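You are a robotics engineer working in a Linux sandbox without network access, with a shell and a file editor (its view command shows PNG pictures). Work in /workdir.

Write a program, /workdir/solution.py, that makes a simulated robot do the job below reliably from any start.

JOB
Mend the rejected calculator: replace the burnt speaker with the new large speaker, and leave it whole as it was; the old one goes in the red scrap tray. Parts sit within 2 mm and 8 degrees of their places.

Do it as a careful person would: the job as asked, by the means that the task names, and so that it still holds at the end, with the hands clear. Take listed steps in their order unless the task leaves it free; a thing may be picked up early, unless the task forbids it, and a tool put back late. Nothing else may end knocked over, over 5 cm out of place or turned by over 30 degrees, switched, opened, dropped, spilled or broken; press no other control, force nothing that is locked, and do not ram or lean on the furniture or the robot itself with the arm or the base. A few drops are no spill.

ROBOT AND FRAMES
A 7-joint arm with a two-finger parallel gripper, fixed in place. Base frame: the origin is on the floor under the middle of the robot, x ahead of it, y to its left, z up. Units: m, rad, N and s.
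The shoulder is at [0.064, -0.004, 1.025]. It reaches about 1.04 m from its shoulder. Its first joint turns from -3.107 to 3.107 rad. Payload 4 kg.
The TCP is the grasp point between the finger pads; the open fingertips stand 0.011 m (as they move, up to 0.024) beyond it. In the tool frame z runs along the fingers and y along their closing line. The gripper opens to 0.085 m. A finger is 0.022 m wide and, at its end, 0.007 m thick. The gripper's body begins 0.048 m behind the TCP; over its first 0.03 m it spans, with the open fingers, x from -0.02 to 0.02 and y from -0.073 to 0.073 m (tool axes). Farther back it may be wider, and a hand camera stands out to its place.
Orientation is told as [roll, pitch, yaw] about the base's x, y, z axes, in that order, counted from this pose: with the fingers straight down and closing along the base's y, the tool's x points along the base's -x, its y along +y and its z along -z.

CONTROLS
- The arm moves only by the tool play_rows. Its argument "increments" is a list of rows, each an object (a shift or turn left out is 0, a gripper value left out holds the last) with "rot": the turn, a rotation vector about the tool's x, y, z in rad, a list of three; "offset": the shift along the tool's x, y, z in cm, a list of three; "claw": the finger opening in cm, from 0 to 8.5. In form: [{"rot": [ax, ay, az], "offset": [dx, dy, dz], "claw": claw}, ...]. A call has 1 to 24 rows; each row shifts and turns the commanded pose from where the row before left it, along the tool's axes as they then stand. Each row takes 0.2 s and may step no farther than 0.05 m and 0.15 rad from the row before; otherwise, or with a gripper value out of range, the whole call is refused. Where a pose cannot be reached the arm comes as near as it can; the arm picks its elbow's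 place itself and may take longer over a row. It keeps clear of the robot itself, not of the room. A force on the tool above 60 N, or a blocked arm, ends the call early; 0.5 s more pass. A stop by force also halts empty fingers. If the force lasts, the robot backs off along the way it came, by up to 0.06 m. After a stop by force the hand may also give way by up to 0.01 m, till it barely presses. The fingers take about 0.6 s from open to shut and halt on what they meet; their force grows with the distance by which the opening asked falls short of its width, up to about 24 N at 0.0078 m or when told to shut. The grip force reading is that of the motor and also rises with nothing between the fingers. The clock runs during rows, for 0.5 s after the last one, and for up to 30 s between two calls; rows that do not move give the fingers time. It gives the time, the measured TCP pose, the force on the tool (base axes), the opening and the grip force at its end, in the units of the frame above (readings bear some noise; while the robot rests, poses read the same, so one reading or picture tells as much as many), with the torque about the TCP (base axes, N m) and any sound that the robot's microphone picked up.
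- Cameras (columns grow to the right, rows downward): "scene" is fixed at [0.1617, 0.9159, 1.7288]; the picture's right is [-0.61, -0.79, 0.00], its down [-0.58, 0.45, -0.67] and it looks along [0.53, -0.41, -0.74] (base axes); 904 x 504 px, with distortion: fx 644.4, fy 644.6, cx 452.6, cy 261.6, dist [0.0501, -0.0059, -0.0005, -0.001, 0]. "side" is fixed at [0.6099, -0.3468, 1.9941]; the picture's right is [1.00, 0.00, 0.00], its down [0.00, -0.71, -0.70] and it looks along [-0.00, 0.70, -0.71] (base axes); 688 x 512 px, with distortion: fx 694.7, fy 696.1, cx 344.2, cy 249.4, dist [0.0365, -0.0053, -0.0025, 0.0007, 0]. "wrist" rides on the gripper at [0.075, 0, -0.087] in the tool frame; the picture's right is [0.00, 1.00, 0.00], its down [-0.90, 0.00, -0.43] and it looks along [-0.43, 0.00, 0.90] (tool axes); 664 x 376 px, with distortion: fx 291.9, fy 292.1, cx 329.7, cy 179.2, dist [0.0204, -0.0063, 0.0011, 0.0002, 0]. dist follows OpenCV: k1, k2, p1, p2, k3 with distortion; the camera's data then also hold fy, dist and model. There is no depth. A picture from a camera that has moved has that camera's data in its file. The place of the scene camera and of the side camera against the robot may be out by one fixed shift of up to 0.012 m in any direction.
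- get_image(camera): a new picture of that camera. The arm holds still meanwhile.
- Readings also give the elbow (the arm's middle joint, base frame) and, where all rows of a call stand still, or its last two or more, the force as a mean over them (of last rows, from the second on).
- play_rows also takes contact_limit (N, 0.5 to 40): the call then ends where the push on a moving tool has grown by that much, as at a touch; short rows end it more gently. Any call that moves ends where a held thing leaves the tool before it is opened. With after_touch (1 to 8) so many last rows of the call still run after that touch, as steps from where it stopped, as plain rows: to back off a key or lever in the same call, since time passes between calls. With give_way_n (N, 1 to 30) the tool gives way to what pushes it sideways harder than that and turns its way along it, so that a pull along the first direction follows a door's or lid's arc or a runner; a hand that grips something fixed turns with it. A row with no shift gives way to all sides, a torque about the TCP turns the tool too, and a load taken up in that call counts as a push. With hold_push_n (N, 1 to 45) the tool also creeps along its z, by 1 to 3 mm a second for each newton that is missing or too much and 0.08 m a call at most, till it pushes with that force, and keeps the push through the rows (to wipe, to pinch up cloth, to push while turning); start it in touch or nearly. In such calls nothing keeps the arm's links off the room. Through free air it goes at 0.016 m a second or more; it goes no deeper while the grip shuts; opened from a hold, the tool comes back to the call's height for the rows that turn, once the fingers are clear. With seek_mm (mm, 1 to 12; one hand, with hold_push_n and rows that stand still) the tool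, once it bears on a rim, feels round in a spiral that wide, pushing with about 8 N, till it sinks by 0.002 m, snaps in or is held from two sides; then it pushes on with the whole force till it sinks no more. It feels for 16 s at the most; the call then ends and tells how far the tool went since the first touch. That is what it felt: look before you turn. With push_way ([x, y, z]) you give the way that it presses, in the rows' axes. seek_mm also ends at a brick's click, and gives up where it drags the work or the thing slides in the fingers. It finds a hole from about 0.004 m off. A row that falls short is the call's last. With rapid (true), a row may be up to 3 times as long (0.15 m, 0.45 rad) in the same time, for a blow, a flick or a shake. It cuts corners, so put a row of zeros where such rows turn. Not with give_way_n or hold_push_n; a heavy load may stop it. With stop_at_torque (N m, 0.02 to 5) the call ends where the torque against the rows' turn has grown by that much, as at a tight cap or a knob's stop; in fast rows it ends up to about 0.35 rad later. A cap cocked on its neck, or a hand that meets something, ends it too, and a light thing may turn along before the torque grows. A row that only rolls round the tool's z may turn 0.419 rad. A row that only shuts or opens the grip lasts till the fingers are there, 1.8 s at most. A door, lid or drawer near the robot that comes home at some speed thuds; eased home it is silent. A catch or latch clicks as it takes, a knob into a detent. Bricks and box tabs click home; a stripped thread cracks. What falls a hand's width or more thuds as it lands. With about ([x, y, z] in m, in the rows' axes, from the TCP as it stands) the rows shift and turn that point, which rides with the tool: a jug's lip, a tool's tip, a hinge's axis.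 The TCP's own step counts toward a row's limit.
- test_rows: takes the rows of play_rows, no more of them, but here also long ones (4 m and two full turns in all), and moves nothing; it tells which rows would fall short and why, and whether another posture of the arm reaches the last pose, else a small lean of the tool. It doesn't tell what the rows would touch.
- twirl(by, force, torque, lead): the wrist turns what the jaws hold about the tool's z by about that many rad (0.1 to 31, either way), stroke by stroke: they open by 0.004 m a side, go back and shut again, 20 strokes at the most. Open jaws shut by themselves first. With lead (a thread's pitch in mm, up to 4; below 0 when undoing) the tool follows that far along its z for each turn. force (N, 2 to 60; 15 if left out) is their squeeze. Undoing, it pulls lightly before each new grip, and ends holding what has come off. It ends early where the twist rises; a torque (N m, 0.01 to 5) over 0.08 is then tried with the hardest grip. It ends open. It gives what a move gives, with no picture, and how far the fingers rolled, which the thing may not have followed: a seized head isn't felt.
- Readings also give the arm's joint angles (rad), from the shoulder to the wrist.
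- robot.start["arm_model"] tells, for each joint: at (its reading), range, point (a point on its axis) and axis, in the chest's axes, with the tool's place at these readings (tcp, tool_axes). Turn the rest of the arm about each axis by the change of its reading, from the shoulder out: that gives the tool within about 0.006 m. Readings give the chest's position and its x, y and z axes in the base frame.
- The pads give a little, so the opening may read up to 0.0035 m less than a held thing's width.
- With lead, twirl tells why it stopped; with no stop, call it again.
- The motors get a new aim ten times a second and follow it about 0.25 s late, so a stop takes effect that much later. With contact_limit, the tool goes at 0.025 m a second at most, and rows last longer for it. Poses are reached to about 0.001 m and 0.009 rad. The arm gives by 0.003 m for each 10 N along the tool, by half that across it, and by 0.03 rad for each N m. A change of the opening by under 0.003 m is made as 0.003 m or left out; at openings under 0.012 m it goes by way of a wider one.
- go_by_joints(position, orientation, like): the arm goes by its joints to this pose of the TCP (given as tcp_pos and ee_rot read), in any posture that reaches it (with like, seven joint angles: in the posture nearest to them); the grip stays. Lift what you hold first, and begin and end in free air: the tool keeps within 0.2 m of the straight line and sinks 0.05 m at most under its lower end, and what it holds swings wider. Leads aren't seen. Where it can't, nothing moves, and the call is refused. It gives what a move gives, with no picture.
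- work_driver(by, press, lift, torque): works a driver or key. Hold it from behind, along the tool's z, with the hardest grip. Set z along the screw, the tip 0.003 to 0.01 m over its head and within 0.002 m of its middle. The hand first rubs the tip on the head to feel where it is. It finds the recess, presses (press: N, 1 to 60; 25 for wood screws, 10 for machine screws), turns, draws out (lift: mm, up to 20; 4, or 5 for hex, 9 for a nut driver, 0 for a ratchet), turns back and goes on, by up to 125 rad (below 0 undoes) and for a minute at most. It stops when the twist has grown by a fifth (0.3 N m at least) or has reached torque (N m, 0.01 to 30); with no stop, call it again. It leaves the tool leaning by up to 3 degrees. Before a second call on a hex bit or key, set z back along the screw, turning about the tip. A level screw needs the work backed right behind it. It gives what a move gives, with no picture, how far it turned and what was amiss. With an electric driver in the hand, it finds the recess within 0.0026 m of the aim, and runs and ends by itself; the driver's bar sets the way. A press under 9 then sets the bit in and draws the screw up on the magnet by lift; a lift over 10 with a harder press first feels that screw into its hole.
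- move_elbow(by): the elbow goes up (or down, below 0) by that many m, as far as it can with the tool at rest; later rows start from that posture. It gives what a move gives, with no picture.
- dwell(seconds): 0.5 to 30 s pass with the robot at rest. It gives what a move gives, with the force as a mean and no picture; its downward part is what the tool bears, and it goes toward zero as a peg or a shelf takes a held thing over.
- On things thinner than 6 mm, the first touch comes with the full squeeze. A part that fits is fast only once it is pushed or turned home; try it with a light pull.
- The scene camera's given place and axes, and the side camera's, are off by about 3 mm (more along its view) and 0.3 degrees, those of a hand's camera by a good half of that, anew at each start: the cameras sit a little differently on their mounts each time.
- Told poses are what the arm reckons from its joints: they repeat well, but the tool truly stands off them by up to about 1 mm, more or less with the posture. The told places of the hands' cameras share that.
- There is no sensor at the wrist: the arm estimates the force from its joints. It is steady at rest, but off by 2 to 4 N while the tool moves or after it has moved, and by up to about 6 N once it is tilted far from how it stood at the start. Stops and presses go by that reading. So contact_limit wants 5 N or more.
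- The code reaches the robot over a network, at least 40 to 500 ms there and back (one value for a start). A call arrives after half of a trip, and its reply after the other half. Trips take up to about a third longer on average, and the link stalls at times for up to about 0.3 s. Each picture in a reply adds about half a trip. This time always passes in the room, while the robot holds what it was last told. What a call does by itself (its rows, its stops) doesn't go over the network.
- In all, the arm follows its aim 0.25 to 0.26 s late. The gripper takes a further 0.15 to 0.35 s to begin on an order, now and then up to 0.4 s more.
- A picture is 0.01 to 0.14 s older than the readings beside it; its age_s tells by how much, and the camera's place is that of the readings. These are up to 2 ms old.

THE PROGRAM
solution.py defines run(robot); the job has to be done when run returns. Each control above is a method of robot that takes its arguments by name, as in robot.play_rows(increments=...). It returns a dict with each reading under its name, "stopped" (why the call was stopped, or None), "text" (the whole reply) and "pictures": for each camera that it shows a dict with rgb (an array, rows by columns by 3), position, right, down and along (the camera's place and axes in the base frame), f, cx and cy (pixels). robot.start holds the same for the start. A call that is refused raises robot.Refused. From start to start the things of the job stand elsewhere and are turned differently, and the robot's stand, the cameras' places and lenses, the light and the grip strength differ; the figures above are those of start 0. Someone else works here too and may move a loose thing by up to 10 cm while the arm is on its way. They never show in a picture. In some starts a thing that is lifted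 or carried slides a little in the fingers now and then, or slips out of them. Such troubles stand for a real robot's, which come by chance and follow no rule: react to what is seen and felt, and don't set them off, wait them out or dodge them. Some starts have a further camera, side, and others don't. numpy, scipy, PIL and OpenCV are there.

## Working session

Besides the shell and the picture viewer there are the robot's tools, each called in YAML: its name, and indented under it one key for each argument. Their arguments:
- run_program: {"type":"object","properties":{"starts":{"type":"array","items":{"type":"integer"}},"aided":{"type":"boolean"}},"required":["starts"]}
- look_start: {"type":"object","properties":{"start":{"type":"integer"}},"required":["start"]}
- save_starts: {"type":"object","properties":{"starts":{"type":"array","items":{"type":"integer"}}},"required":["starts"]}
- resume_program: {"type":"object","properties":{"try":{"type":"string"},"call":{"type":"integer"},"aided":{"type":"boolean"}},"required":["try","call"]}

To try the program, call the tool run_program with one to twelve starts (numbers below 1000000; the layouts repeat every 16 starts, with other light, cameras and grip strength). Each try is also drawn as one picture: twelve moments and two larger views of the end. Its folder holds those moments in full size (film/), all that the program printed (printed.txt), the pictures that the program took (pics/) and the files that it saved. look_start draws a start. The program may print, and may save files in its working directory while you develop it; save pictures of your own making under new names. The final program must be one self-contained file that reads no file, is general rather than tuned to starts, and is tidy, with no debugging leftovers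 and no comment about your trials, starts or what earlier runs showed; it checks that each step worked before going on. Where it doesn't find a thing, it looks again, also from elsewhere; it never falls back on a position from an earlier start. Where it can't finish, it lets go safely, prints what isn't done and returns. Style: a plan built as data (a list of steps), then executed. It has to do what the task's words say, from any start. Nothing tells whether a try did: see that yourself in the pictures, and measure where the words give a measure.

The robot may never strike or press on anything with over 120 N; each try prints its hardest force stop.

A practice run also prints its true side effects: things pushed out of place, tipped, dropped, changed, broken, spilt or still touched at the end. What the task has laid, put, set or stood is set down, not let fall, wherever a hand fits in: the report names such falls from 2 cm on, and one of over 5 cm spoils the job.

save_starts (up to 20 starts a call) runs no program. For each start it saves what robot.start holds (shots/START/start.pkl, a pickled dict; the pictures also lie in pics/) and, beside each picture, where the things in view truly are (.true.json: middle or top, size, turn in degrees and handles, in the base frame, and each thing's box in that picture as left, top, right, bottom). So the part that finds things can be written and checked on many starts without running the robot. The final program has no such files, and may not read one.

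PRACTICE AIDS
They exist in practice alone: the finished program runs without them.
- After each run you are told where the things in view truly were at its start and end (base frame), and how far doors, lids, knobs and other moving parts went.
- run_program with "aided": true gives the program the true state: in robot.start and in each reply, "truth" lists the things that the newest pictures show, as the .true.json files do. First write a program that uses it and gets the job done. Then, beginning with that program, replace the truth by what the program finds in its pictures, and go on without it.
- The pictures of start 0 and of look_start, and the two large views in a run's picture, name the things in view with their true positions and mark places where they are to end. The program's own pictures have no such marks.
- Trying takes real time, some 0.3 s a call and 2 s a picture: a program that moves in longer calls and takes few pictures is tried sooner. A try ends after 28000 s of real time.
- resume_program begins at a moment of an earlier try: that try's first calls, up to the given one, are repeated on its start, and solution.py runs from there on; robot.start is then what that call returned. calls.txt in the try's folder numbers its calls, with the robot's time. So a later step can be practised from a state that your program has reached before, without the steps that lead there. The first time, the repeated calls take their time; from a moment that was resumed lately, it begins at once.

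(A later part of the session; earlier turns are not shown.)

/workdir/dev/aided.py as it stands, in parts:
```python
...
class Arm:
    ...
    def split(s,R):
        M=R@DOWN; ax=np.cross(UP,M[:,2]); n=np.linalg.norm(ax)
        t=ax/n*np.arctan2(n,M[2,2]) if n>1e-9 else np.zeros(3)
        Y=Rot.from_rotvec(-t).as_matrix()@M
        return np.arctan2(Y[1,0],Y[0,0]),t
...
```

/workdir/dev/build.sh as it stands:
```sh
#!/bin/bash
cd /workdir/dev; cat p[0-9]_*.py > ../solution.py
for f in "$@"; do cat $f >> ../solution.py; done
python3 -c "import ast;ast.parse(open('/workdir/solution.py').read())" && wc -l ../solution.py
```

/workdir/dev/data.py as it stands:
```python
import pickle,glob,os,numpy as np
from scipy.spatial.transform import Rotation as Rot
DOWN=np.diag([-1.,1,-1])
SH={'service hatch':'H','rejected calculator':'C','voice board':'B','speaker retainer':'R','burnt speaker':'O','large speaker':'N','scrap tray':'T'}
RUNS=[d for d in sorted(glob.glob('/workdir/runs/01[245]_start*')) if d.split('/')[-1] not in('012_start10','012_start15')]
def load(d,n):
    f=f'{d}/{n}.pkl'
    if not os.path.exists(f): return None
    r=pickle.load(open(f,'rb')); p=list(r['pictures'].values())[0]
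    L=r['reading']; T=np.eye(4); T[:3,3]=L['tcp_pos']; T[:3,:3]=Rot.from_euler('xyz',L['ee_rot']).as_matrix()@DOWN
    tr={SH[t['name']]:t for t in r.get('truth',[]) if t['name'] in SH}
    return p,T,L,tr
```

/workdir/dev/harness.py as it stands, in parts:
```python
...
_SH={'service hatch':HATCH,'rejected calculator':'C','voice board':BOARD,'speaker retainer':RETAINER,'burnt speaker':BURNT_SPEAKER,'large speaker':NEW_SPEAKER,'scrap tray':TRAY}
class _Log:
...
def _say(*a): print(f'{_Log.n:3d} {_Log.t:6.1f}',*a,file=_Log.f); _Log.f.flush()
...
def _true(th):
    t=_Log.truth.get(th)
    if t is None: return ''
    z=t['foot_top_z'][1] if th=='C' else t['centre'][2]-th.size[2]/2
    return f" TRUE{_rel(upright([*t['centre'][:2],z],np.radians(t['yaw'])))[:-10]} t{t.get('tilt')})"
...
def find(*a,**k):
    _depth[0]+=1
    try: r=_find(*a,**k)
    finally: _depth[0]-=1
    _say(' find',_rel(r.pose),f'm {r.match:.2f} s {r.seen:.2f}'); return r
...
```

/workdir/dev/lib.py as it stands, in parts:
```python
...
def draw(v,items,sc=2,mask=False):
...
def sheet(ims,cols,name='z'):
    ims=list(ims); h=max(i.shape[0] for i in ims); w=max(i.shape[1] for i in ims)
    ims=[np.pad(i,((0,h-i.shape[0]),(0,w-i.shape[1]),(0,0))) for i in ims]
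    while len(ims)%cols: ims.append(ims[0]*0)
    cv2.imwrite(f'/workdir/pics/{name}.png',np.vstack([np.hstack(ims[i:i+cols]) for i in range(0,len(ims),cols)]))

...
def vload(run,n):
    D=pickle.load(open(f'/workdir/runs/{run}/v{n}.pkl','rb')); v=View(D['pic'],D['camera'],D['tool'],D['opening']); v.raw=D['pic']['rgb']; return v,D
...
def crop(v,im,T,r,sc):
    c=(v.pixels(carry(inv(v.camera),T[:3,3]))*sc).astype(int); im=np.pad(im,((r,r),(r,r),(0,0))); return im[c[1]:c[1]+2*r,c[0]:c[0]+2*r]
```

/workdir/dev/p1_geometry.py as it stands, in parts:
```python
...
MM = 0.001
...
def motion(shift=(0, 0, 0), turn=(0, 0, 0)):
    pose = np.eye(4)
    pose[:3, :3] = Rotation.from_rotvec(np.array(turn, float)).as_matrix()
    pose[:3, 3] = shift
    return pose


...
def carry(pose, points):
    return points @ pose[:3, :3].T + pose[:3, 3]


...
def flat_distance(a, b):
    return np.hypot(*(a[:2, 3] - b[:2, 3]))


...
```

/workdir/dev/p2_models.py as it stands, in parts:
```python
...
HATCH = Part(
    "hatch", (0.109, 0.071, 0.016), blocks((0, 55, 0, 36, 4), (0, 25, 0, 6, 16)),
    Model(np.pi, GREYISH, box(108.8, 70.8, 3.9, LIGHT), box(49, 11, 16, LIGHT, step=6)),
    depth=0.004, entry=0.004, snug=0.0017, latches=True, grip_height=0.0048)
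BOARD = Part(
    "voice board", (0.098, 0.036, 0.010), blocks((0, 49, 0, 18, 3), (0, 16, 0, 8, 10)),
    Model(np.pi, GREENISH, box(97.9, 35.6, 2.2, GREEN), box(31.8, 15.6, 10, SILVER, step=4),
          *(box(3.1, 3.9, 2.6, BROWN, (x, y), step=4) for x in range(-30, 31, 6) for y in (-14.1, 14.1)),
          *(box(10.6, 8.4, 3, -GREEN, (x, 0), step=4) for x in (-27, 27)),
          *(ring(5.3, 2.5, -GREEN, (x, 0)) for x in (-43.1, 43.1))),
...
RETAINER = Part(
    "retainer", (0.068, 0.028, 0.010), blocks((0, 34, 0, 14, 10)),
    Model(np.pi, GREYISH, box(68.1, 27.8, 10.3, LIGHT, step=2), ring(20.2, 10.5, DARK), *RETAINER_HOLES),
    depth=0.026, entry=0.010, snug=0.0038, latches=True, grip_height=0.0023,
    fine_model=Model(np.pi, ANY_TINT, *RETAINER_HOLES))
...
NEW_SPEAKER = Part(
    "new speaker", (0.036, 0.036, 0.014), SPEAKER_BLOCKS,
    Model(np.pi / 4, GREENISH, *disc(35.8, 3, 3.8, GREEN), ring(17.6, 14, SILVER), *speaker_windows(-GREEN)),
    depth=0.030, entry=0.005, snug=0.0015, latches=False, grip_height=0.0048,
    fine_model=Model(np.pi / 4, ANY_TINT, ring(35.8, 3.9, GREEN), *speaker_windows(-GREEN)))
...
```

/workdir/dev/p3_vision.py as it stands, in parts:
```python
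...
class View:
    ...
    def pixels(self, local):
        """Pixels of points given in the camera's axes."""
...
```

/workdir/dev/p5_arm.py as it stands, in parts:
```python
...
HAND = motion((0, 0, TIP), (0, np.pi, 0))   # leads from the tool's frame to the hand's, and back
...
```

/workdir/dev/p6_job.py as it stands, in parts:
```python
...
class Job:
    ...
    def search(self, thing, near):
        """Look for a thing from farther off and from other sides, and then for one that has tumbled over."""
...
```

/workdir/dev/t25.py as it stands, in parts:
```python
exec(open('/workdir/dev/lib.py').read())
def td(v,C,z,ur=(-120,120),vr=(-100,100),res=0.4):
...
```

View /workdir/pics/z.png

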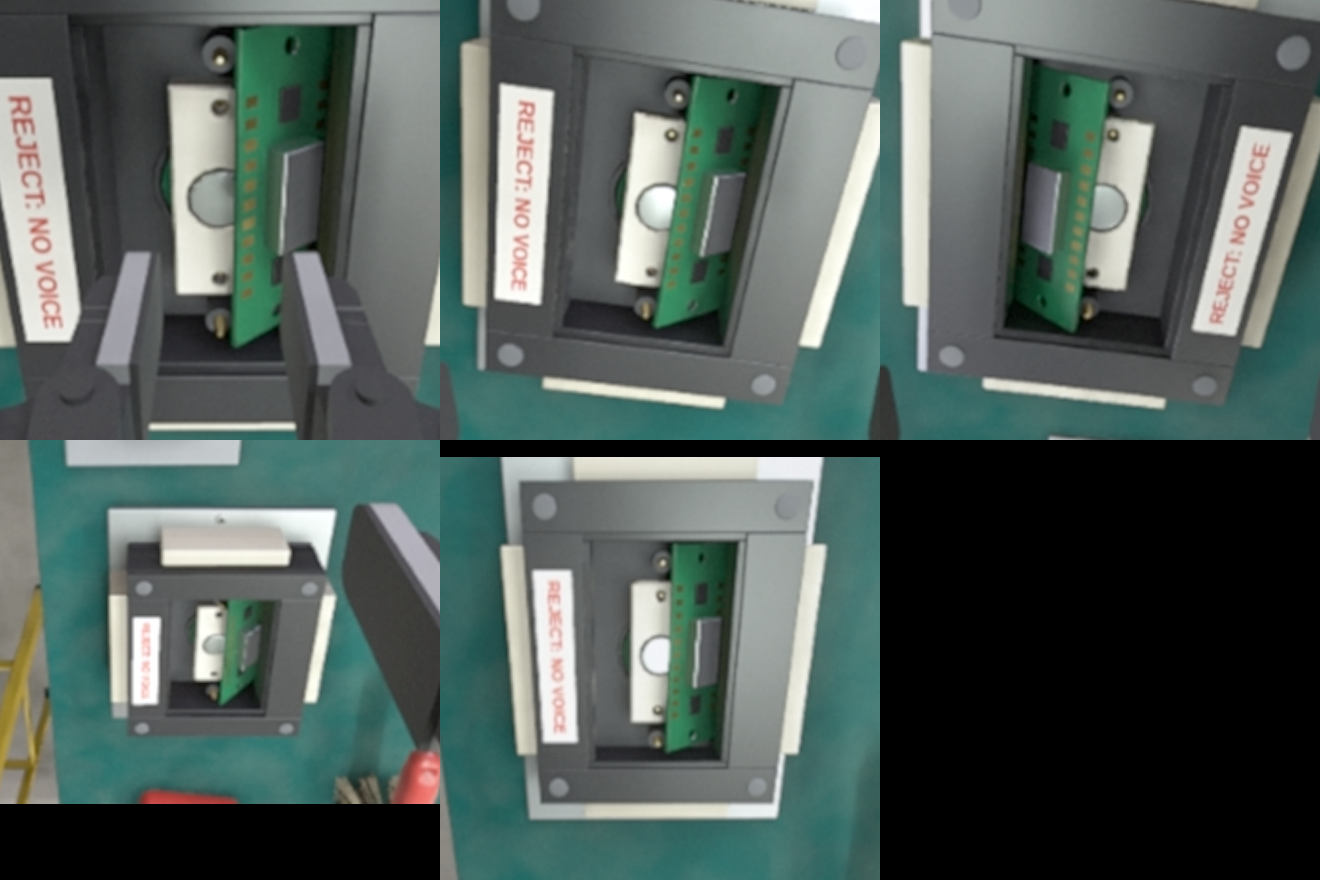

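```bash
cd /workdir && cat > dev/x_drop2.py <<'E'

_rng=None; _done={}
DROPS={NEW_SPEAKER:2,RETAINER:3,BOARD:3,HATCH:2}
ATTEMPTS=24
_print=print
def print(*a,**k):
    if 'file' in k or str(a[0]).startswith(('Stopped','The calc','calls')): _print(*[str(x)[:70] if 'file' not in k else x for x in a],**k)
def SABOTAGE(r,kw):
    global _rng
    j=_Log.job
    if _rng is None: _rng=np.random.default_rng(int(abs(r.start['pictures']['wrist']['rgb'].astype(int).sum())+SEED)%100000)
    if j is None or j.arm.part is None or not _Log.step.startswith('put') or not j.arm.grip.plain: return None
    rows=kw['increments']; p=j.arm.part
    if 'offset' not in rows[0] or _done.get(p,0)>=DROPS.get(p,0): return None
    T=j.arm.aim@HAND; way=[]
    for x in rows: T=T@motion(np.array(x['offset'])/100,x['rot']); way.append(T@HAND)
    if flat_distance(way[-1],j.case)>0.01 or way[-1][2,3]<j.case[2,3]+0.008 or j.arm.aim[2,3]<j.case[2,3]+0.008: return None
    _done[p]=_done.get(p,0)+1
    k=max(0,len(rows)-int(_rng.integers(2,8)))
    new=[dict(x) for x in rows]
    new[k]['claw']=j.arm.grip.width*100+1.0
    r.play_rows(increments=new)
    out=dict(r.play_rows(increments=[{'claw':0}])); out['stopped']='sabotage'
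    tr=r.get_image(camera='wrist').get('truth',[])
    _Log.truth={_SH[t['name']]:t for t in tr if t['name'] in _SH and 'centre' in t}
    _say('SAB',p.name,k,len(rows),_true(p))
    return out
SEED=0
E
cat > dev/dsum2.py <<'E'
import sys,re,glob
for d in sorted(sum([glob.glob('/workdir/runs/'+a) for a in sys.argv[1:]],[])):
    L=open(d+'/log.txt').read().splitlines(); print(d.split('/')[-1], 'OK' if 'whole again' in open(d+'/printed.txt').read() else 'FAILED'); cur=None
    for l in L+['0 0 STEP']:
        w=l.split()
        if len(w)<3: continue
        if w[2] in('STEP','SAB'):
            if cur and (len(cur)>5 or not re.search(r't[0-9]\)',cur[1])): print('  ',' '.join(cur)[:230])
            elif cur: print('  ',cur[0][:3],'easy',end='')
            cur=None
            if w[2]=='SAB': cur=[w[3][:3],re.sub(r'\.\d|\sl ','',l[l.find('TRUE')+4:]) if 'TRUE' in l else '?']; first=True
        elif cur is not None:
            if w[2]=='look' and first: cur.append('v'+w[4]); first=False
            elif w[2]=='find': cur.append('f'+w[-3][2:])
            elif w[2]=='EXC' and w[3] not in('Dropped','Moved'): cur.append('!'+w[-1][:7])
            elif w[2]=='grip' and float(w[-1])>0.6: cur.append(f'g{w[-1][:3]}')
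    print()
E
dev/build.sh harness.py x_drop2.py
```

```text
1515 ../solution.py
```

run_program:
  starts: [0,1,2,3,4,5,6,7,8,9,11,12]
  aided: true

```text
start 0: the program ran to its end; ended at 305 s after 240 calls; force stops 0; side effects: none; picture: runs/038_start0/film.png
truly, at the start (base frame, m): large speaker middle [0.501, 0.382, 0.767], turned -126.0 degrees; service hatch middle [0.463, 0.52, 0.804], turned -45.0 degrees; red scrap tray top [0.643, 0.385, 0.764], turned -67.0 degrees; rejected calculator middle [0.463, 0.52, 0.783], turned -45.0 degrees; scrap tray middle [0.643, 0.385, 0.772], turned -67.0 degrees
truly, at the end (base frame, m): large speaker middle [0.463, 0.52, 0.777], turned -136.0 degrees; speaker retainer middle [0.456, 0.501, 0.783], turned -44.0 degrees; service hatch middle [0.309, 0.605, 0.768], turned -135.0 degrees; burnt speaker middle [0.645, 0.385, 0.771], turned -67.0 degrees; red scrap tray top [0.644, 0.385, 0.764], turned -67.0 degrees; scrap tray middle [0.644, 0.385, 0.772], turned -67.0 degrees; hand brush middle [0.7, 0.488, 0.799], turned -42.0 degrees; rejected calculator middle [0.463, 0.519, 0.783], turned -45.0 degrees; marker pen middle [0.643, 0.644, 0.769], turned -39.0 degrees; cross screwdriver middle [0.693, 0.693, 0.775], turned -49.0 degrees; masking tape middle [0.891, 0.566, 0.772], turned -45.0 degrees
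truly, parts that move: desk fan vanes turns from 0 (shut) to 180 (open) degrees: 0 at the start, 0 to 0 on the way, 0 at the end; desk fan speed dial turns from 0 (shut) to 120 (open) degrees: 0 at the start, 0 to 0 on the way, 0 at the end; top drawer unit drawer slides from 0 (shut) to 455 (open) mm: 0 at the start, 0 to 0 on the way, 0 at the end
Stopped, because the retainer is nowhere to be seen. Not done: put the
calls 228 pics 58 t 304 cpu 33

start 1: the program ran to its end; ended at 453 s after 274 calls; force stops 0; side effects: none; picture: runs/038_start1/film.png
truly, at the start (base frame, m): large speaker middle [0.623, 0.212, 0.767], turned -28.0 degrees; service hatch middle [0.534, 0.378, 0.804], turned -45.0 degrees; red scrap tray top [0.718, 0.143, 0.764], turned -72.0 degrees; rejected calculator middle [0.534, 0.378, 0.783], turned -45.0 degrees; red reject bin middle [0.212, 0.707, 0.822], turned -45.0 degrees
truly, at the end (base frame, m): large speaker middle [0.467, 0.464, 0.771], turned -167.0 degrees; speaker retainer middle [0.43, 0.573, 0.765], turned -135.0 degrees; voice board middle [0.322, 0.517, 0.765], turned -135.0 degrees; service hatch middle [0.381, 0.463, 0.768], turned -135.0 degrees; burnt speaker middle [0.717, 0.144, 0.771], turned -28.0 degrees; red scrap tray top [0.718, 0.143, 0.764], turned -72.0 degrees; scrap tray middle [0.718, 0.143, 0.772], turned -72.0 degrees; hand brush middle [0.771, 0.346, 0.799], turned -42.0 degrees; rejected calculator middle [0.534, 0.379, 0.783], turned -45.0 degrees; marker pen middle [0.714, 0.502, 0.769], turned -39.0 degrees; cross screwdriver middle [0.764, 0.552, 0.775], turned -49.0 degrees; masking tape middle [0.962, 0.424, 0.772], turned -45.0 degrees
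truly, parts that move: desk fan vanes turns from 0 (shut) to 180 (open) degrees: 0 at the start, 0 to 0 on the way, 0 at the end; desk fan speed dial turns from 0 (shut) to 120 (open) degrees: 0 at the start, 0 to 0 on the way, 0 at the end; top drawer unit drawer slides from 0 (shut) to 455 (open) mm: 0 at the start, 0 to 0 on the way, 0 at the end
Stopped, because the new speaker is nowhere to be seen. Not done: put 
calls 268 pics 67 t 453 cpu 50

start 2: the program ran to its end; ended at 185 s after 152 calls; force stops 0; side effects: none; picture: runs/038_start2/film.png
truly, at the start (base frame, m): large speaker middle [0.486, 0.338, 0.767], turned 91.0 degrees; service hatch middle [0.428, 0.485, 0.804], turned -45.0 degrees; red scrap tray top [0.597, 0.293, 0.764], turned -54.0 degrees; rejected calculator middle [0.428, 0.485, 0.783], turned -45.0 degrees
truly, at the end (base frame, m): large speaker middle [0.481, 0.392, 0.779], turned 80.0 degrees; speaker retainer middle [0.326, 0.662, 0.765], turned -135.0 degrees; voice board middle [0.212, 0.627, 0.765], turned -135.0 degrees; service hatch middle [0.274, 0.571, 0.768], turned -135.0 degrees; burnt speaker middle [0.597, 0.293, 0.771], turned -54.0 degrees; red scrap tray top [0.597, 0.293, 0.764], turned -54.0 degrees; scrap tray middle [0.597, 0.293, 0.772], turned -54.0 degrees; hand brush middle [0.665, 0.453, 0.799], turned -42.0 degrees; rejected calculator middle [0.428, 0.485, 0.783], turned -45.0 degrees; marker pen middle [0.608, 0.608, 0.769], turned -39.0 degrees; cross screwdriver middle [0.657, 0.658, 0.775], turned -49.0 degrees; masking tape middle [0.855, 0.531, 0.772], turned -45.0 degrees
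truly, parts that move: desk fan vanes turns from 0 (shut) to 180 (open) degrees: 0 at the start, 0 to 0 on the way, 0 at the end; desk fan speed dial turns from 0 (shut) to 120 (open) degrees: 0 at the start, 0 to 0 on the way, 0 at the end; top drawer unit drawer slides from 0 (shut) to 455 (open) mm: 0 at the start, 0 to 0 on the way, 0 at the end
Stopped, because the new speaker is nowhere to be seen. Not done: put 
calls 149 pics 37 t 184 cpu 16

start 3: the program ran to its end; ended at 775 s after 378 calls; force stops 0; side effects: none; picture: runs/038_start3/film.png
truly, at the start (base frame, m): large speaker middle [0.562, 0.314, 0.767], turned 135.0 degrees; service hatch middle [0.498, 0.485, 0.804], turned -45.0 degrees; red scrap tray top [0.709, 0.288, 0.764], turned -33.0 degrees; rejected calculator middle [0.498, 0.485, 0.783], turned -45.0 degrees
truly, at the end (base frame, m): large speaker middle [0.506, 0.447, 0.781], turned 43.0 degrees; speaker retainer middle [0.612, 0.372, 0.765], turned -135.0 degrees; voice board middle [0.287, 0.624, 0.765], turned -135.0 degrees; service hatch middle [0.346, 0.57, 0.768], turned -135.0 degrees; burnt speaker middle [0.708, 0.288, 0.771], turned -33.0 degrees; red scrap tray top [0.709, 0.288, 0.764], turned -33.0 degrees; scrap tray middle [0.709, 0.288, 0.772], turned -33.0 degrees; hand brush middle [0.735, 0.453, 0.799], turned -42.0 degrees; rejected calculator middle [0.498, 0.485, 0.783], turned -45.0 degrees; marker pen middle [0.679, 0.608, 0.769], turned -39.0 degrees; cross screwdriver middle [0.728, 0.658, 0.775], turned -49.0 degrees; masking tape middle [0.926, 0.531, 0.772], turned -45.0 degrees
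truly, parts that move: desk fan vanes turns from 0 (shut) to 180 (open) degrees: 0 at the start, 0 to 0 on the way, 0 at the end; desk fan speed dial turns from 0 (shut) to 120 (open) degrees: 0 at the start, 0 to 0 on the way, 0 at the end
Stopped, because every attempt failed. Not done: put the new speaker i
calls 372 pics 101 t 775 cpu 102

start 4: the program ran to its end; ended at 477 s after 386 calls; force stops 0; side effects: none; picture: runs/038_start4/film.png
truly, at the start (base frame, m): large speaker middle [0.539, 0.33, 0.767], turned 27.0 degrees; service hatch middle [0.463, 0.52, 0.804], turned -45.0 degrees; red scrap tray top [0.614, 0.412, 0.764], turned -90.0 degrees
truly, at the end (base frame, m): large speaker middle [0.463, 0.52, 0.777], turned 90.0 degrees; service hatch middle [0.463, 0.52, 0.804], turned -45.0 degrees; burnt speaker middle [0.612, 0.411, 0.771], turned -46.0 degrees; red scrap tray top [0.614, 0.412, 0.764], turned -90.0 degrees; rejected calculator middle [0.463, 0.52, 0.783], turned -45.0 degrees; scrap tray middle [0.614, 0.412, 0.772], turned -90.0 degrees; marker pen middle [0.643, 0.644, 0.769], turned -39.0 degrees; hand brush middle [0.7, 0.488, 0.799], turned -42.0 degrees; cross screwdriver middle [0.693, 0.693, 0.775], turned -49.0 degrees; pliers middle [0.745, 0.743, 0.768], turned -37.0 degrees; desk fan vanes middle [0.501, 0.913, 1.025], turned to 0.0 degrees (shut 0.0, open 180.0); desk fan speed dial middle [0.473, 0.908, 0.807], turned to 0.0 degrees (shut 0.0, open 120.0); desk fan middle [0.542, 0.92, 0.959], turned -80.0 degrees
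truly, parts that move: desk fan vanes turns from 0 (shut) to 180 (open) degrees: 0 at the start, 0 to 0 on the way, 0 at the end; desk fan speed dial turns from 0 (shut) to 120 (open) degrees: 0 at the start, 0 to 0 on the way, 0 at the end
The calculator has its new speaker and is whole again; the burnt one i
calls 356 pics 83 t 477 cpu 24

start 5: the program ran to its end; ended at 575 s after 430 calls; force stops 0; side effects: none; picture: runs/038_start5/film.png
truly, at the start (base frame, m): large speaker middle [0.434, 0.295, 0.767], turned 1.0 degrees; service hatch middle [0.392, 0.449, 0.804], turned -45.0 degrees; red scrap tray top [0.567, 0.235, 0.764], turned -27.0 degrees; red reject bin middle [0.07, 0.778, 0.822], turned -45.0 degrees; rejected calculator middle [0.392, 0.449, 0.783], turned -45.0 degrees
truly, at the end (base frame, m): large speaker middle [0.394, 0.449, 0.777], turned -135.0 degrees; speaker retainer middle [0.385, 0.431, 0.783], turned -44.0 degrees; voice board middle [0.18, 0.589, 0.765], turned -135.0 degrees; service hatch middle [0.239, 0.535, 0.768], turned -135.0 degrees; burnt speaker middle [0.565, 0.237, 0.771], turned -27.0 degrees; red scrap tray top [0.567, 0.235, 0.764], turned -27.0 degrees; rejected calculator middle [0.393, 0.449, 0.783], turned -45.0 degrees; marker pen middle [0.573, 0.573, 0.769], turned -39.0 degrees; hand brush middle [0.629, 0.417, 0.799], turned -42.0 degrees; scrap tray middle [0.567, 0.235, 0.772], turned -27.0 degrees; cross screwdriver middle [0.622, 0.622, 0.775], turned -49.0 degrees; pliers middle [0.675, 0.672, 0.768], turned -37.0 degrees; desk fan vanes middle [0.43, 0.842, 1.025], turned to 0.0 degrees (shut 0.0, open 180.0); desk fan speed dial middle [0.402, 0.837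, 0.807], turned to 0.0 degrees (shut 0.0, open 120.0); desk fan middle [0.471, 0.85, 0.959], turned -80.0 degrees
truly, parts that move: desk fan vanes turns from 0 (shut) to 180 (open) degrees: 0 at the start, 0 to 0 on the way, 0 at the end; desk fan speed dial turns from 0 (shut) to 120 (open) degrees: 0 at the start, 0 to 0 on the way, 0 at the end; top drawer unit drawer slides from 0 (shut) to 455 (open) mm: 0 at the start, 0 to 0 on the way, 0 at the end
Stopped, because every attempt failed. Not done: put the retainer back
calls 418 pics 101 t 575 cpu 41

start 6: the program ran to its end; ended at 602 s after 507 calls; force stops 0; side effects: none; picture: runs/038_start6/film.png
truly, at the start (base frame, m): large speaker middle [0.52, 0.276, 0.767], turned -174.0 degrees; service hatch middle [0.463, 0.449, 0.804], turned -45.0 degrees; red scrap tray top [0.63, 0.329, 0.764], turned -173.0 degrees; rejected calculator middle [0.463, 0.449, 0.783], turned -45.0 degrees
truly, at the end (base frame, m): large speaker middle [0.462, 0.448, 0.777], turned 147.0 degrees; speaker retainer middle [0.379, 0.56, 0.767], turned 61.0 degrees; voice board middle [0.248, 0.591, 0.765], turned -135.0 degrees; service hatch middle [0.31, 0.535, 0.768], turned -135.0 degrees; burnt speaker middle [0.63, 0.331, 0.771], turned -38.0 degrees; red scrap tray top [0.63, 0.329, 0.764], turned -173.0 degrees; rejected calculator middle [0.463, 0.449, 0.783], turned -45.0 degrees; marker pen middle [0.643, 0.573, 0.769], turned -39.0 degrees; cross screwdriver middle [0.693, 0.623, 0.775], turned -49.0 degrees; scrap tray middle [0.63, 0.329, 0.772], turned -173.0 degrees; desk fan vanes middle [0.501, 0.842, 1.025], turned to 0.0 degrees (shut 0.0, open 180.0);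 desk fan speed dial middle [0.473, 0.837, 0.807], turned to 0.0 degrees (shut 0.0, open 120.0); hand brush middle [0.7, 0.417, 0.799], turned -42.0 degrees; desk fan middle [0.542, 0.85, 0.959], turned -80.0 degrees; pliers middle [0.745, 0.672, 0.768], turned -37.0 degrees; red reject bin middle [0.141, 0.778, 0.822], turned -45.0 degrees
truly, parts that move: desk fan vanes turns from 0 (shut) to 180 (open) degrees: 0 at the start, 0 to 0 on the way, 0 at the end; desk fan speed dial turns from 0 (shut) to 120 (open) degrees: 0 at the start, 0 to 0 on the way, 0 at the end; top drawer unit drawer slides from 0 (shut) to 455 (open) mm: 0 at the start, 0 to 0 on the way, 0 at the end
Stopped, because every attempt failed. Not done: put the retainer back
calls 492 pics 116 t 602 cpu 40

start 7: the program ran to its end; ended at 594 s after 464 calls; force stops 0; side effects: none; picture: runs/038_start7/film.png
truly, at the start (base frame, m): large speaker middle [0.601, 0.352, 0.767], turned 114.0 degrees; service hatch middle [0.534, 0.52, 0.804], turned -45.0 degrees; red scrap tray top [0.703, 0.424, 0.764], turned -49.0 degrees
truly, at the end (base frame, m): large speaker middle [0.533, 0.52, 0.777], turned 136.0 degrees; service hatch middle [0.534, 0.52, 0.804], turned -45.0 degrees; burnt speaker middle [0.702, 0.424, 0.771], turned -49.0 degrees; red scrap tray top [0.703, 0.424, 0.764], turned -49.0 degrees; rejected calculator middle [0.534, 0.52, 0.783], turned -45.0 degrees; scrap tray middle [0.703, 0.424, 0.772], turned -49.0 degrees; marker pen middle [0.714, 0.644, 0.769], turned -39.0 degrees; hand brush middle [0.771, 0.488, 0.799], turned -42.0 degrees; cross screwdriver middle [0.763, 0.693, 0.775], turned -49.0 degrees; pliers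 middle [0.816, 0.743, 0.768], turned -37.0 degrees; desk fan vanes middle [0.572, 0.913, 1.025], turned to 0.0 degrees (shut 0.0, open 180.0); desk fan speed dial middle [0.543, 0.908, 0.807], turned to 0.0 degrees (shut 0.0, open 120.0); desk fan middle [0.613, 0.92, 0.959], turned -80.0 degrees
truly, parts that move: desk fan vanes turns from 0 (shut) to 180 (open) degrees: 0 at the start, 0 to 0 on the way, 0 at the end; desk fan speed dial turns from 0 (shut) to 120 (open) degrees: 0 at the start, 0 to 0 on the way, 0 at the end; top drawer unit drawer slides from 0 (shut) to 455 (open) mm: 0 at the start, 0 to 0 on the way, 0 at the end
The calculator has its new speaker and is whole again; the burnt one i
calls 434 pics 98 t 593 cpu 49

start 8: the program ran to its end; ended at 534 s after 404 calls; force stops 0; side effects: none; picture: runs/038_start8/film.png
truly, at the start (base frame, m): large speaker middle [0.543, 0.316, 0.767], turned -105.0 degrees; service hatch middle [0.428, 0.414, 0.804], turned -45.0 degrees; red scrap tray top [0.62, 0.235, 0.764], turned -26.0 degrees; scrap tray middle [0.62, 0.235, 0.772], turned -26.0 degrees
truly, at the end (base frame, m): large speaker middle [0.427, 0.413, 0.777], turned -89.0 degrees; speaker retainer middle [0.316, 0.61, 0.774], turned 108.0 degrees; service hatch middle [0.275, 0.499, 0.768], turned -135.0 degrees; burnt speaker middle [0.62, 0.235, 0.771], turned -26.0 degrees; red scrap tray top [0.62, 0.235, 0.764], turned -26.0 degrees; scrap tray middle [0.62, 0.235, 0.772], turned -26.0 degrees; hand brush middle [0.665, 0.382, 0.799], turned -42.0 degrees; rejected calculator middle [0.428, 0.413, 0.783], turned -45.0 degrees; marker pen middle [0.608, 0.538, 0.769], turned -39.0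 degrees; cross screwdriver middle [0.657, 0.587, 0.775], turned -49.0 degrees; masking tape middle [0.855, 0.46, 0.772], turned -45.0 degrees
truly, parts that move: desk fan vanes turns from 0 (shut) to 180 (open) degrees: 0 at the start, 0 to 0 on the way, 0 at the end; desk fan speed dial turns from 0 (shut) to 120 (open) degrees: 0 at the start, 0 to 0 on the way, 0 at the end; top drawer unit drawer slides from 0 (shut) to 455 (open) mm: 0 at the start, 0 to 0 on the way, 0 at the end
Stopped, because the retainer is nowhere to be seen. Not done: put the
calls 389 pics 88 t 534 cpu 32

start 9: the program ran to its end; ended at 699 s after 368 calls; force stops 0; side effects: none; picture: runs/038_start9/film.png
truly, at the start (base frame, m): large speaker middle [0.525, 0.362, 0.767], turned -32.0 degrees; service hatch middle [0.463, 0.52, 0.804], turned -45.0 degrees; red scrap tray top [0.641, 0.405, 0.764], turned -60.0 degrees; rejected calculator middle [0.463, 0.52, 0.783], turned -45.0 degrees
truly, at the end (base frame, m): large speaker middle [0.478, 0.485, 0.789], turned -54.0 degrees; speaker retainer middle [0.579, 0.306, 0.765], turned -135.0 degrees; service hatch middle [0.311, 0.604, 0.768], turned -135.0 degrees; burnt speaker middle [0.639, 0.405, 0.771], turned -61.0 degrees; red scrap tray top [0.641, 0.406, 0.764], turned -60.0 degrees; scrap tray middle [0.641, 0.406, 0.772], turned -60.0 degrees; hand brush middle [0.7, 0.488, 0.799], turned -42.0 degrees; rejected calculator middle [0.463, 0.52, 0.783], turned -45.0 degrees; marker pen middle [0.643, 0.644, 0.769], turned -39.0 degrees; cross screwdriver middle [0.693, 0.693, 0.775], turned -49.0 degrees; masking tape middle [0.891, 0.566, 0.772], turned -45.0 degrees
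truly, parts that move: desk fan vanes turns from 0 (shut) to 180 (open) degrees: 0 at the start, 0 to 0 on the way, 0 at the end; desk fan speed dial turns from 0 (shut) to 120 (open) degrees: 0 at the start, 0 to 0 on the way, 0 at the end
Stopped, because every attempt failed. Not done: put the new speaker i
calls 362 pics 105 t 699 cpu 107

start 11: the program ran to its end; ended at 765 s after 377 calls; force stops 0; side effects: none; picture: runs/038_start11/film.png
truly, at the start (base frame, m): large speaker middle [0.553, 0.381, 0.767], turned -6.0 degrees; service hatch middle [0.498, 0.555, 0.804], turned -45.0 degrees; red scrap tray top [0.696, 0.406, 0.764], turned -71.0 degrees
truly, at the end (base frame, m): large speaker middle [0.499, 0.547, 0.782], turned 3.0 degrees; speaker retainer middle [0.618, 0.34, 0.765], turned -135.0 degrees; service hatch middle [0.345, 0.639, 0.768], turned -135.0 degrees; burnt speaker middle [0.694, 0.403, 0.771], turned -24.0 degrees; red scrap tray top [0.696, 0.406, 0.764], turned -71.0 degrees; scrap tray middle [0.696, 0.406, 0.772], turned -71.0 degrees; hand brush middle [0.735, 0.523, 0.799], turned -42.0 degrees; rejected calculator middle [0.498, 0.555, 0.783], turned -45.0 degrees; marker pen middle [0.679, 0.679, 0.769], turned -39.0 degrees; cross screwdriver middle [0.728, 0.729, 0.775], turned -49.0 degrees; masking tape middle [0.926, 0.601, 0.772], turned -45.0 degrees
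truly, parts that move: desk fan vanes turns from 0 (shut) to 180 (open) degrees: 0 at the start, 0 to 0 on the way, 0 at the end; desk fan speed dial turns from 0 (shut) to 120 (open) degrees: 0 at the start, 0 to 0 on the way, 0 at the end; top drawer unit drawer slides from 0 (shut) to 455 (open) mm: 0 at the start, 0 to 0 on the way, 0 at the end
Stopped, because every attempt failed. Not done: put the new speaker i
calls 371 pics 101 t 765 cpu 101

start 12: the program ran to its end; ended at 810 s after 368 calls; force stops 0; side effects: none; picture: runs/038_start12/film.png
truly, at the start (base frame, m): large speaker middle [0.523, 0.384, 0.767], turned -47.0 degrees; service hatch middle [0.569, 0.485, 0.804], turned -45.0 degrees; red scrap tray top [0.678, 0.358, 0.764], turned -38.0 degrees
truly, at the end (base frame, m): large speaker middle [0.561, 0.512, 0.781], turned -2.0 degrees; speaker retainer middle [0.306, 0.651, 0.765], turned -135.0 degrees; voice board middle [0.356, 0.622, 0.765], turned -135.0 degrees; service hatch middle [0.473, 0.602, 0.768], turned -137.0 degrees; burnt speaker middle [0.675, 0.355, 0.771], turned -38.0 degrees; red scrap tray top [0.678, 0.358, 0.764], turned -38.0 degrees; scrap tray middle [0.678, 0.358, 0.772], turned -38.0 degrees; hand brush middle [0.806, 0.453, 0.799], turned -42.0 degrees; rejected calculator middle [0.569, 0.485, 0.783], turned -45.0 degrees; marker pen middle [0.749, 0.608, 0.769], turned -39.0 degrees; cross screwdriver middle [0.799, 0.658, 0.775], turned -49.0 degrees; masking tape middle [0.997, 0.531, 0.772], turned -45.0 degrees
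truly, parts that move: desk fan vanes turns from 0 (shut) to 180 (open) degrees: 0 at the start, 0 to 0 on the way, 0 at the end; desk fan speed dial turns from 0 (shut) to 120 (open) degrees: 0 at the start, 0 to 0 on the way, 0 at the end; top drawer unit drawer slides from 0 (shut) to 455 (open) mm: 0 at the start, 0 to 0 on the way, 0 at the end
Stopped, because every attempt failed. Not done: put the new speaker i
calls 362 pics 101 t 810 cpu 103
```

```bash
cd /workdir && python3 dev/dsum2.py '038*'
```

```text
038_start0 FAILED
   new (56,-32,1 y-93  t3) v31 f87 f82 f78 f76
   new easy   ret (38,-17,-8 y-10  t30) v45 f96 g2.1 !afresh
   ret (8,-18,-20 y1  t38) v52 f46 f50 f47 f65 f55 f00 !seen

038_start1 FAILED
   new (112,-25,-38 y157 t180) v31 f40 f46 f37 f23 f52 f44 f81 f27 f26 f52 f52 f00 f00 f92 !got f33 f27 f52 f54 f00 f00 f96 g1.1 !got f28 f26 f52 f52 f00 f00 f95 g1.9 f95 !got
   new (-108,13,-34 y-122 t12) v61 f10 f00 f33 f66 f00 f14 f35 !seen

038_start11 FAILED
   new easy   new (5,-4,-24 y46  t131) v35 f49 f52 f37 f38 f51 f00 f91 g5.0 !got f51 f51 f36 f35 f52 f00 f90 g6.0 !got f52 f52 f38 f36 f52 f00 f92 g6.9 !got f48 f50 f33 f49 f49 f00 f94 g7.7 !got f51 f53 f33 f37 f53 f00 f93 g8.6 !got f50 f51 f40

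038_start12 FAILED
   new easy   new (-24,14,-24 y42t130) v35 f41 f42 f36 f41 f36 f00 f68 g14. !got g3.5 f34 f39 f35 f42 f38 f00 f72 g15. !got g3.4 f31 f38 f34 f42 f38 f00 f71 g15. !got g3.5 f18 f38 f36 f43 f40 f00 f73 g15. !got g3.3 f33 f30 f35 f45 f43 f00 f75 g

038_start2 FAILED
   new (103,-27,-26 y125  t54) v31 f00 f00 f36 f31 f00 f00 f38 !seen

038_start3 FAILED
   new easy   new (31,-21,-26 y88  t130) v35 f46 f28 f44 f56 f53 f00 f96 g21. !got g4.9 f42 f18 f33 f53 f53 f00 f97 g22. !got g6.6 f26 f37 f37 f55 f16 f00 f97 g22. !got g6.5 f29 f49 f36 f56 f52 f00 f97 g25. !got g6.6 f25 f52 f35 f56 f52 f00 f97

038_start4 OK
   new easy   new easy   ret easy   ret easy   ret easy   voi easy   voi easy   voi easy   hat (-56,-14,1 y-29  t1) v74 f72 f38 f41
   hat easy
038_start5 FAILED
   new (-7,4,-28 y-7t180) v34 f52 f48 f52 f54 f48 f00 f98 g1.1 f51 f48 f51 f27 f00 f57 f92 f97
   new (30,-9,-17 y-132t48) v50 f79 g2.7 f44 f28 f76 g4.3 f50 f29 f79 g3.3 f74 f31 !afresh
   ret (-37,13,-7 y-19t30) v69 f99 g2.8 !afresh
   ret (9,-19,-20 y-0t40) v76 f51 f89 g8.6 !got g8.3 !got g8.6 !got g8.2 !got g8.4 !got g9.2 !got g8.8 !got g8.5 !got g8.8 !got g8.8 !got g8.7 !got g8.6 !got g8.6 !got g8.7 !got g8.6 !got g8.5 !got g8.5 !got g8.2 !got g8.7 !got

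038_start6 FAILED
   new (127,-43,-38 y-149  t180) v31 f62 f54 f36 f44 f52 f48 f98 f00 f14 f50 f27 f00 f18 f88 f95
   new (-24,17,-22 y77  t20) v47 f79 g1.4 f59 f24 !afresh
   ret (-8,2,-11 y-6  t12) v60 f99 g2.2
   ret (-1,5,-18 y5  t26) v63 f99 g4.9 !retaine g4.4 !got g4.5 !got g4.4 !got g4.1 !got g4.4 f69 !got g5.6 !got g5.6 !got g4.9 !retaine g4.5 !got g4.3 f95 g5.2 f69 !got g5.6 f68 f68 !afresh
   ret (0,-0,-22 y179  t0) v94 f00 !place !place !latch

038_start7 OK
   new (6,-13,-26 y-125 t0) v31 f92 f78 f69 !afresh
   new easy   ret ? v47 f48 f57 f54 f67 f99
   ret ? v55 f51 f55 f54 f66 f96
   ret (34,-12,-5 y3 t16) v63 f99 !afresh
   voi easy   voi (-24,-5,-6 y-9 t10) v78 f85
   voi easy   hat easy   hat easy
038_start8 FAILED
   new easy   new easy   ret (40,-16,-9 y-12  t30) v42 f99 g2.5 !afresh
   ret easy   ret (1,-4,-19 y-5  t26) v52 f98 g4.8 !got g4.7 !got g4.8 !got g4.5 !got g4.8 !got g5.5 !got g4.7 !got g6.0 !got g5.5 !one g5.8 !latch !latch g0.8 f47 f50 f48 f63 f57 f00 !seen

038_start9 FAILED
   new (104,-31,-27 y-12 t45) v31 f15 f00 f39 f27 f00 f87
   new (35,-13,-16 y-13 t61) v39 f45 f50 f38 f36 f32 f00 f63 g11. !got g5.9 f32 f44 f39 f39 f31 f00 f64 g13. !got g5.3 f34 f45 f36 f36 f43 f00 f57 g13. !got g7.6 f26 f43 f36 f41 f42 f00 f61 g14. !got g7.5 f26 f41 f35 f39 f33 f00 f62 
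```

```bash
cd /workdir && cat > /tmp/a.py <<'E'
exec(open('/workdir/dev/lib.py').read())
ims=[]
for st,n,xy in ((0,53,(0,0)),(1,32,(110,-25)),(1,62,(-108,13)),(11,36,(0,0)),(12,36,(0,0)),(2,32,(103,-27)),(3,36,(0,0)),(5,77,(0,0)),(6,63,(0,0)),(6,115,(-140,20)),(8,52,(0,0)),(8,83,(-215,60)),(9,40,(0,0)),(7,48,(0,0)),(6,95,(0,0))):
    v,D=vload(f'038_start{st}',n); im=draw(v,[],2); c=crop(v,im,D['case']@motion((xy[0]*MM,xy[1]*MM,-0.02)),130,2).copy()
    cv2.putText(c,f'{st}:{n}',(3,14),0,0.5,(0,255,255),1); ims.append(c)
sheet(ims,5)
E
python3 /tmp/a.py
```

```text
Traceback (most recent call last):
  File "/tmp/a.py", line 5, in <module>
    cv2.putText(c,f'{st}:{n}',(3,14),0,0.5,(0,255,255),1); ims.append(c)
    ~~~~~~~~~~~^^^^^^^^^^^^^^^^^^^^^^^^^^^^^^^^^^^^^^^^^^
cv2.error: OpenCV(4.12.0) :-1: error: (-5:Bad argument) in function 'putText'
> Overload resolution failed:
>  - Layout of the output array img is incompatible with cv::Mat
>  - Expected Ptr<cv::UMat> for argument 'img'
```

View /workdir/pics/z.png

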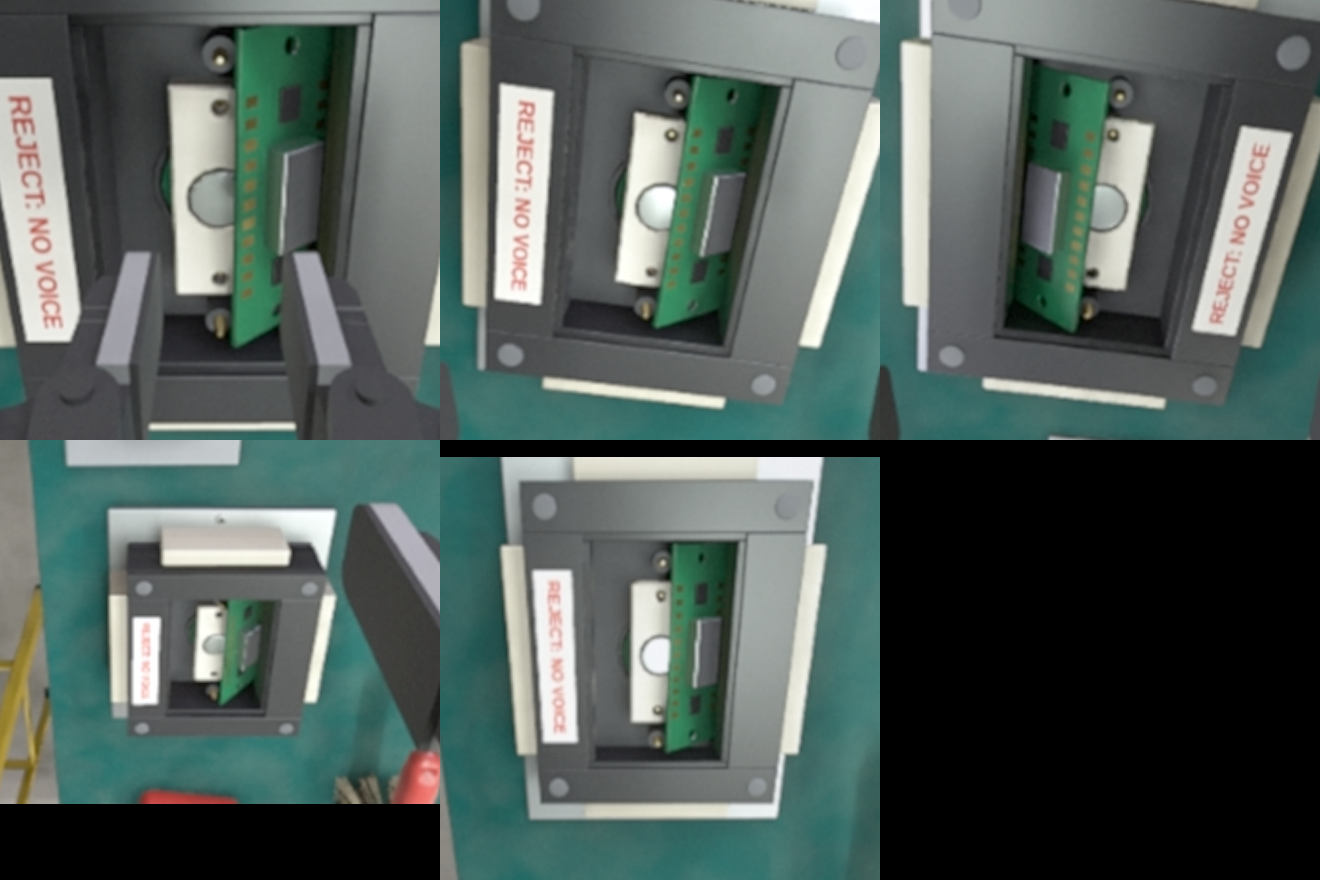

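```bash
cd /workdir && python3 - <<'E'
s=open('dev/lib.py').read()
s=s.replace("c=(v.pixels(carry(inv(v.camera),T[:3,3]))*sc).astype(int); im=np.pad","c=(v.pixels(carry(inv(v.camera),T[:3,3]))*sc).astype(int); c=np.clip(c,0,np.array(im.shape[1::-1])); im=np.pad").replace("c[0]:c[0]+2*r]","c[0]:c[0]+2*r].copy()")
open('dev/lib.py','w').write(s)
E
python3 /tmp/a.py
```

```text
(no output)
```

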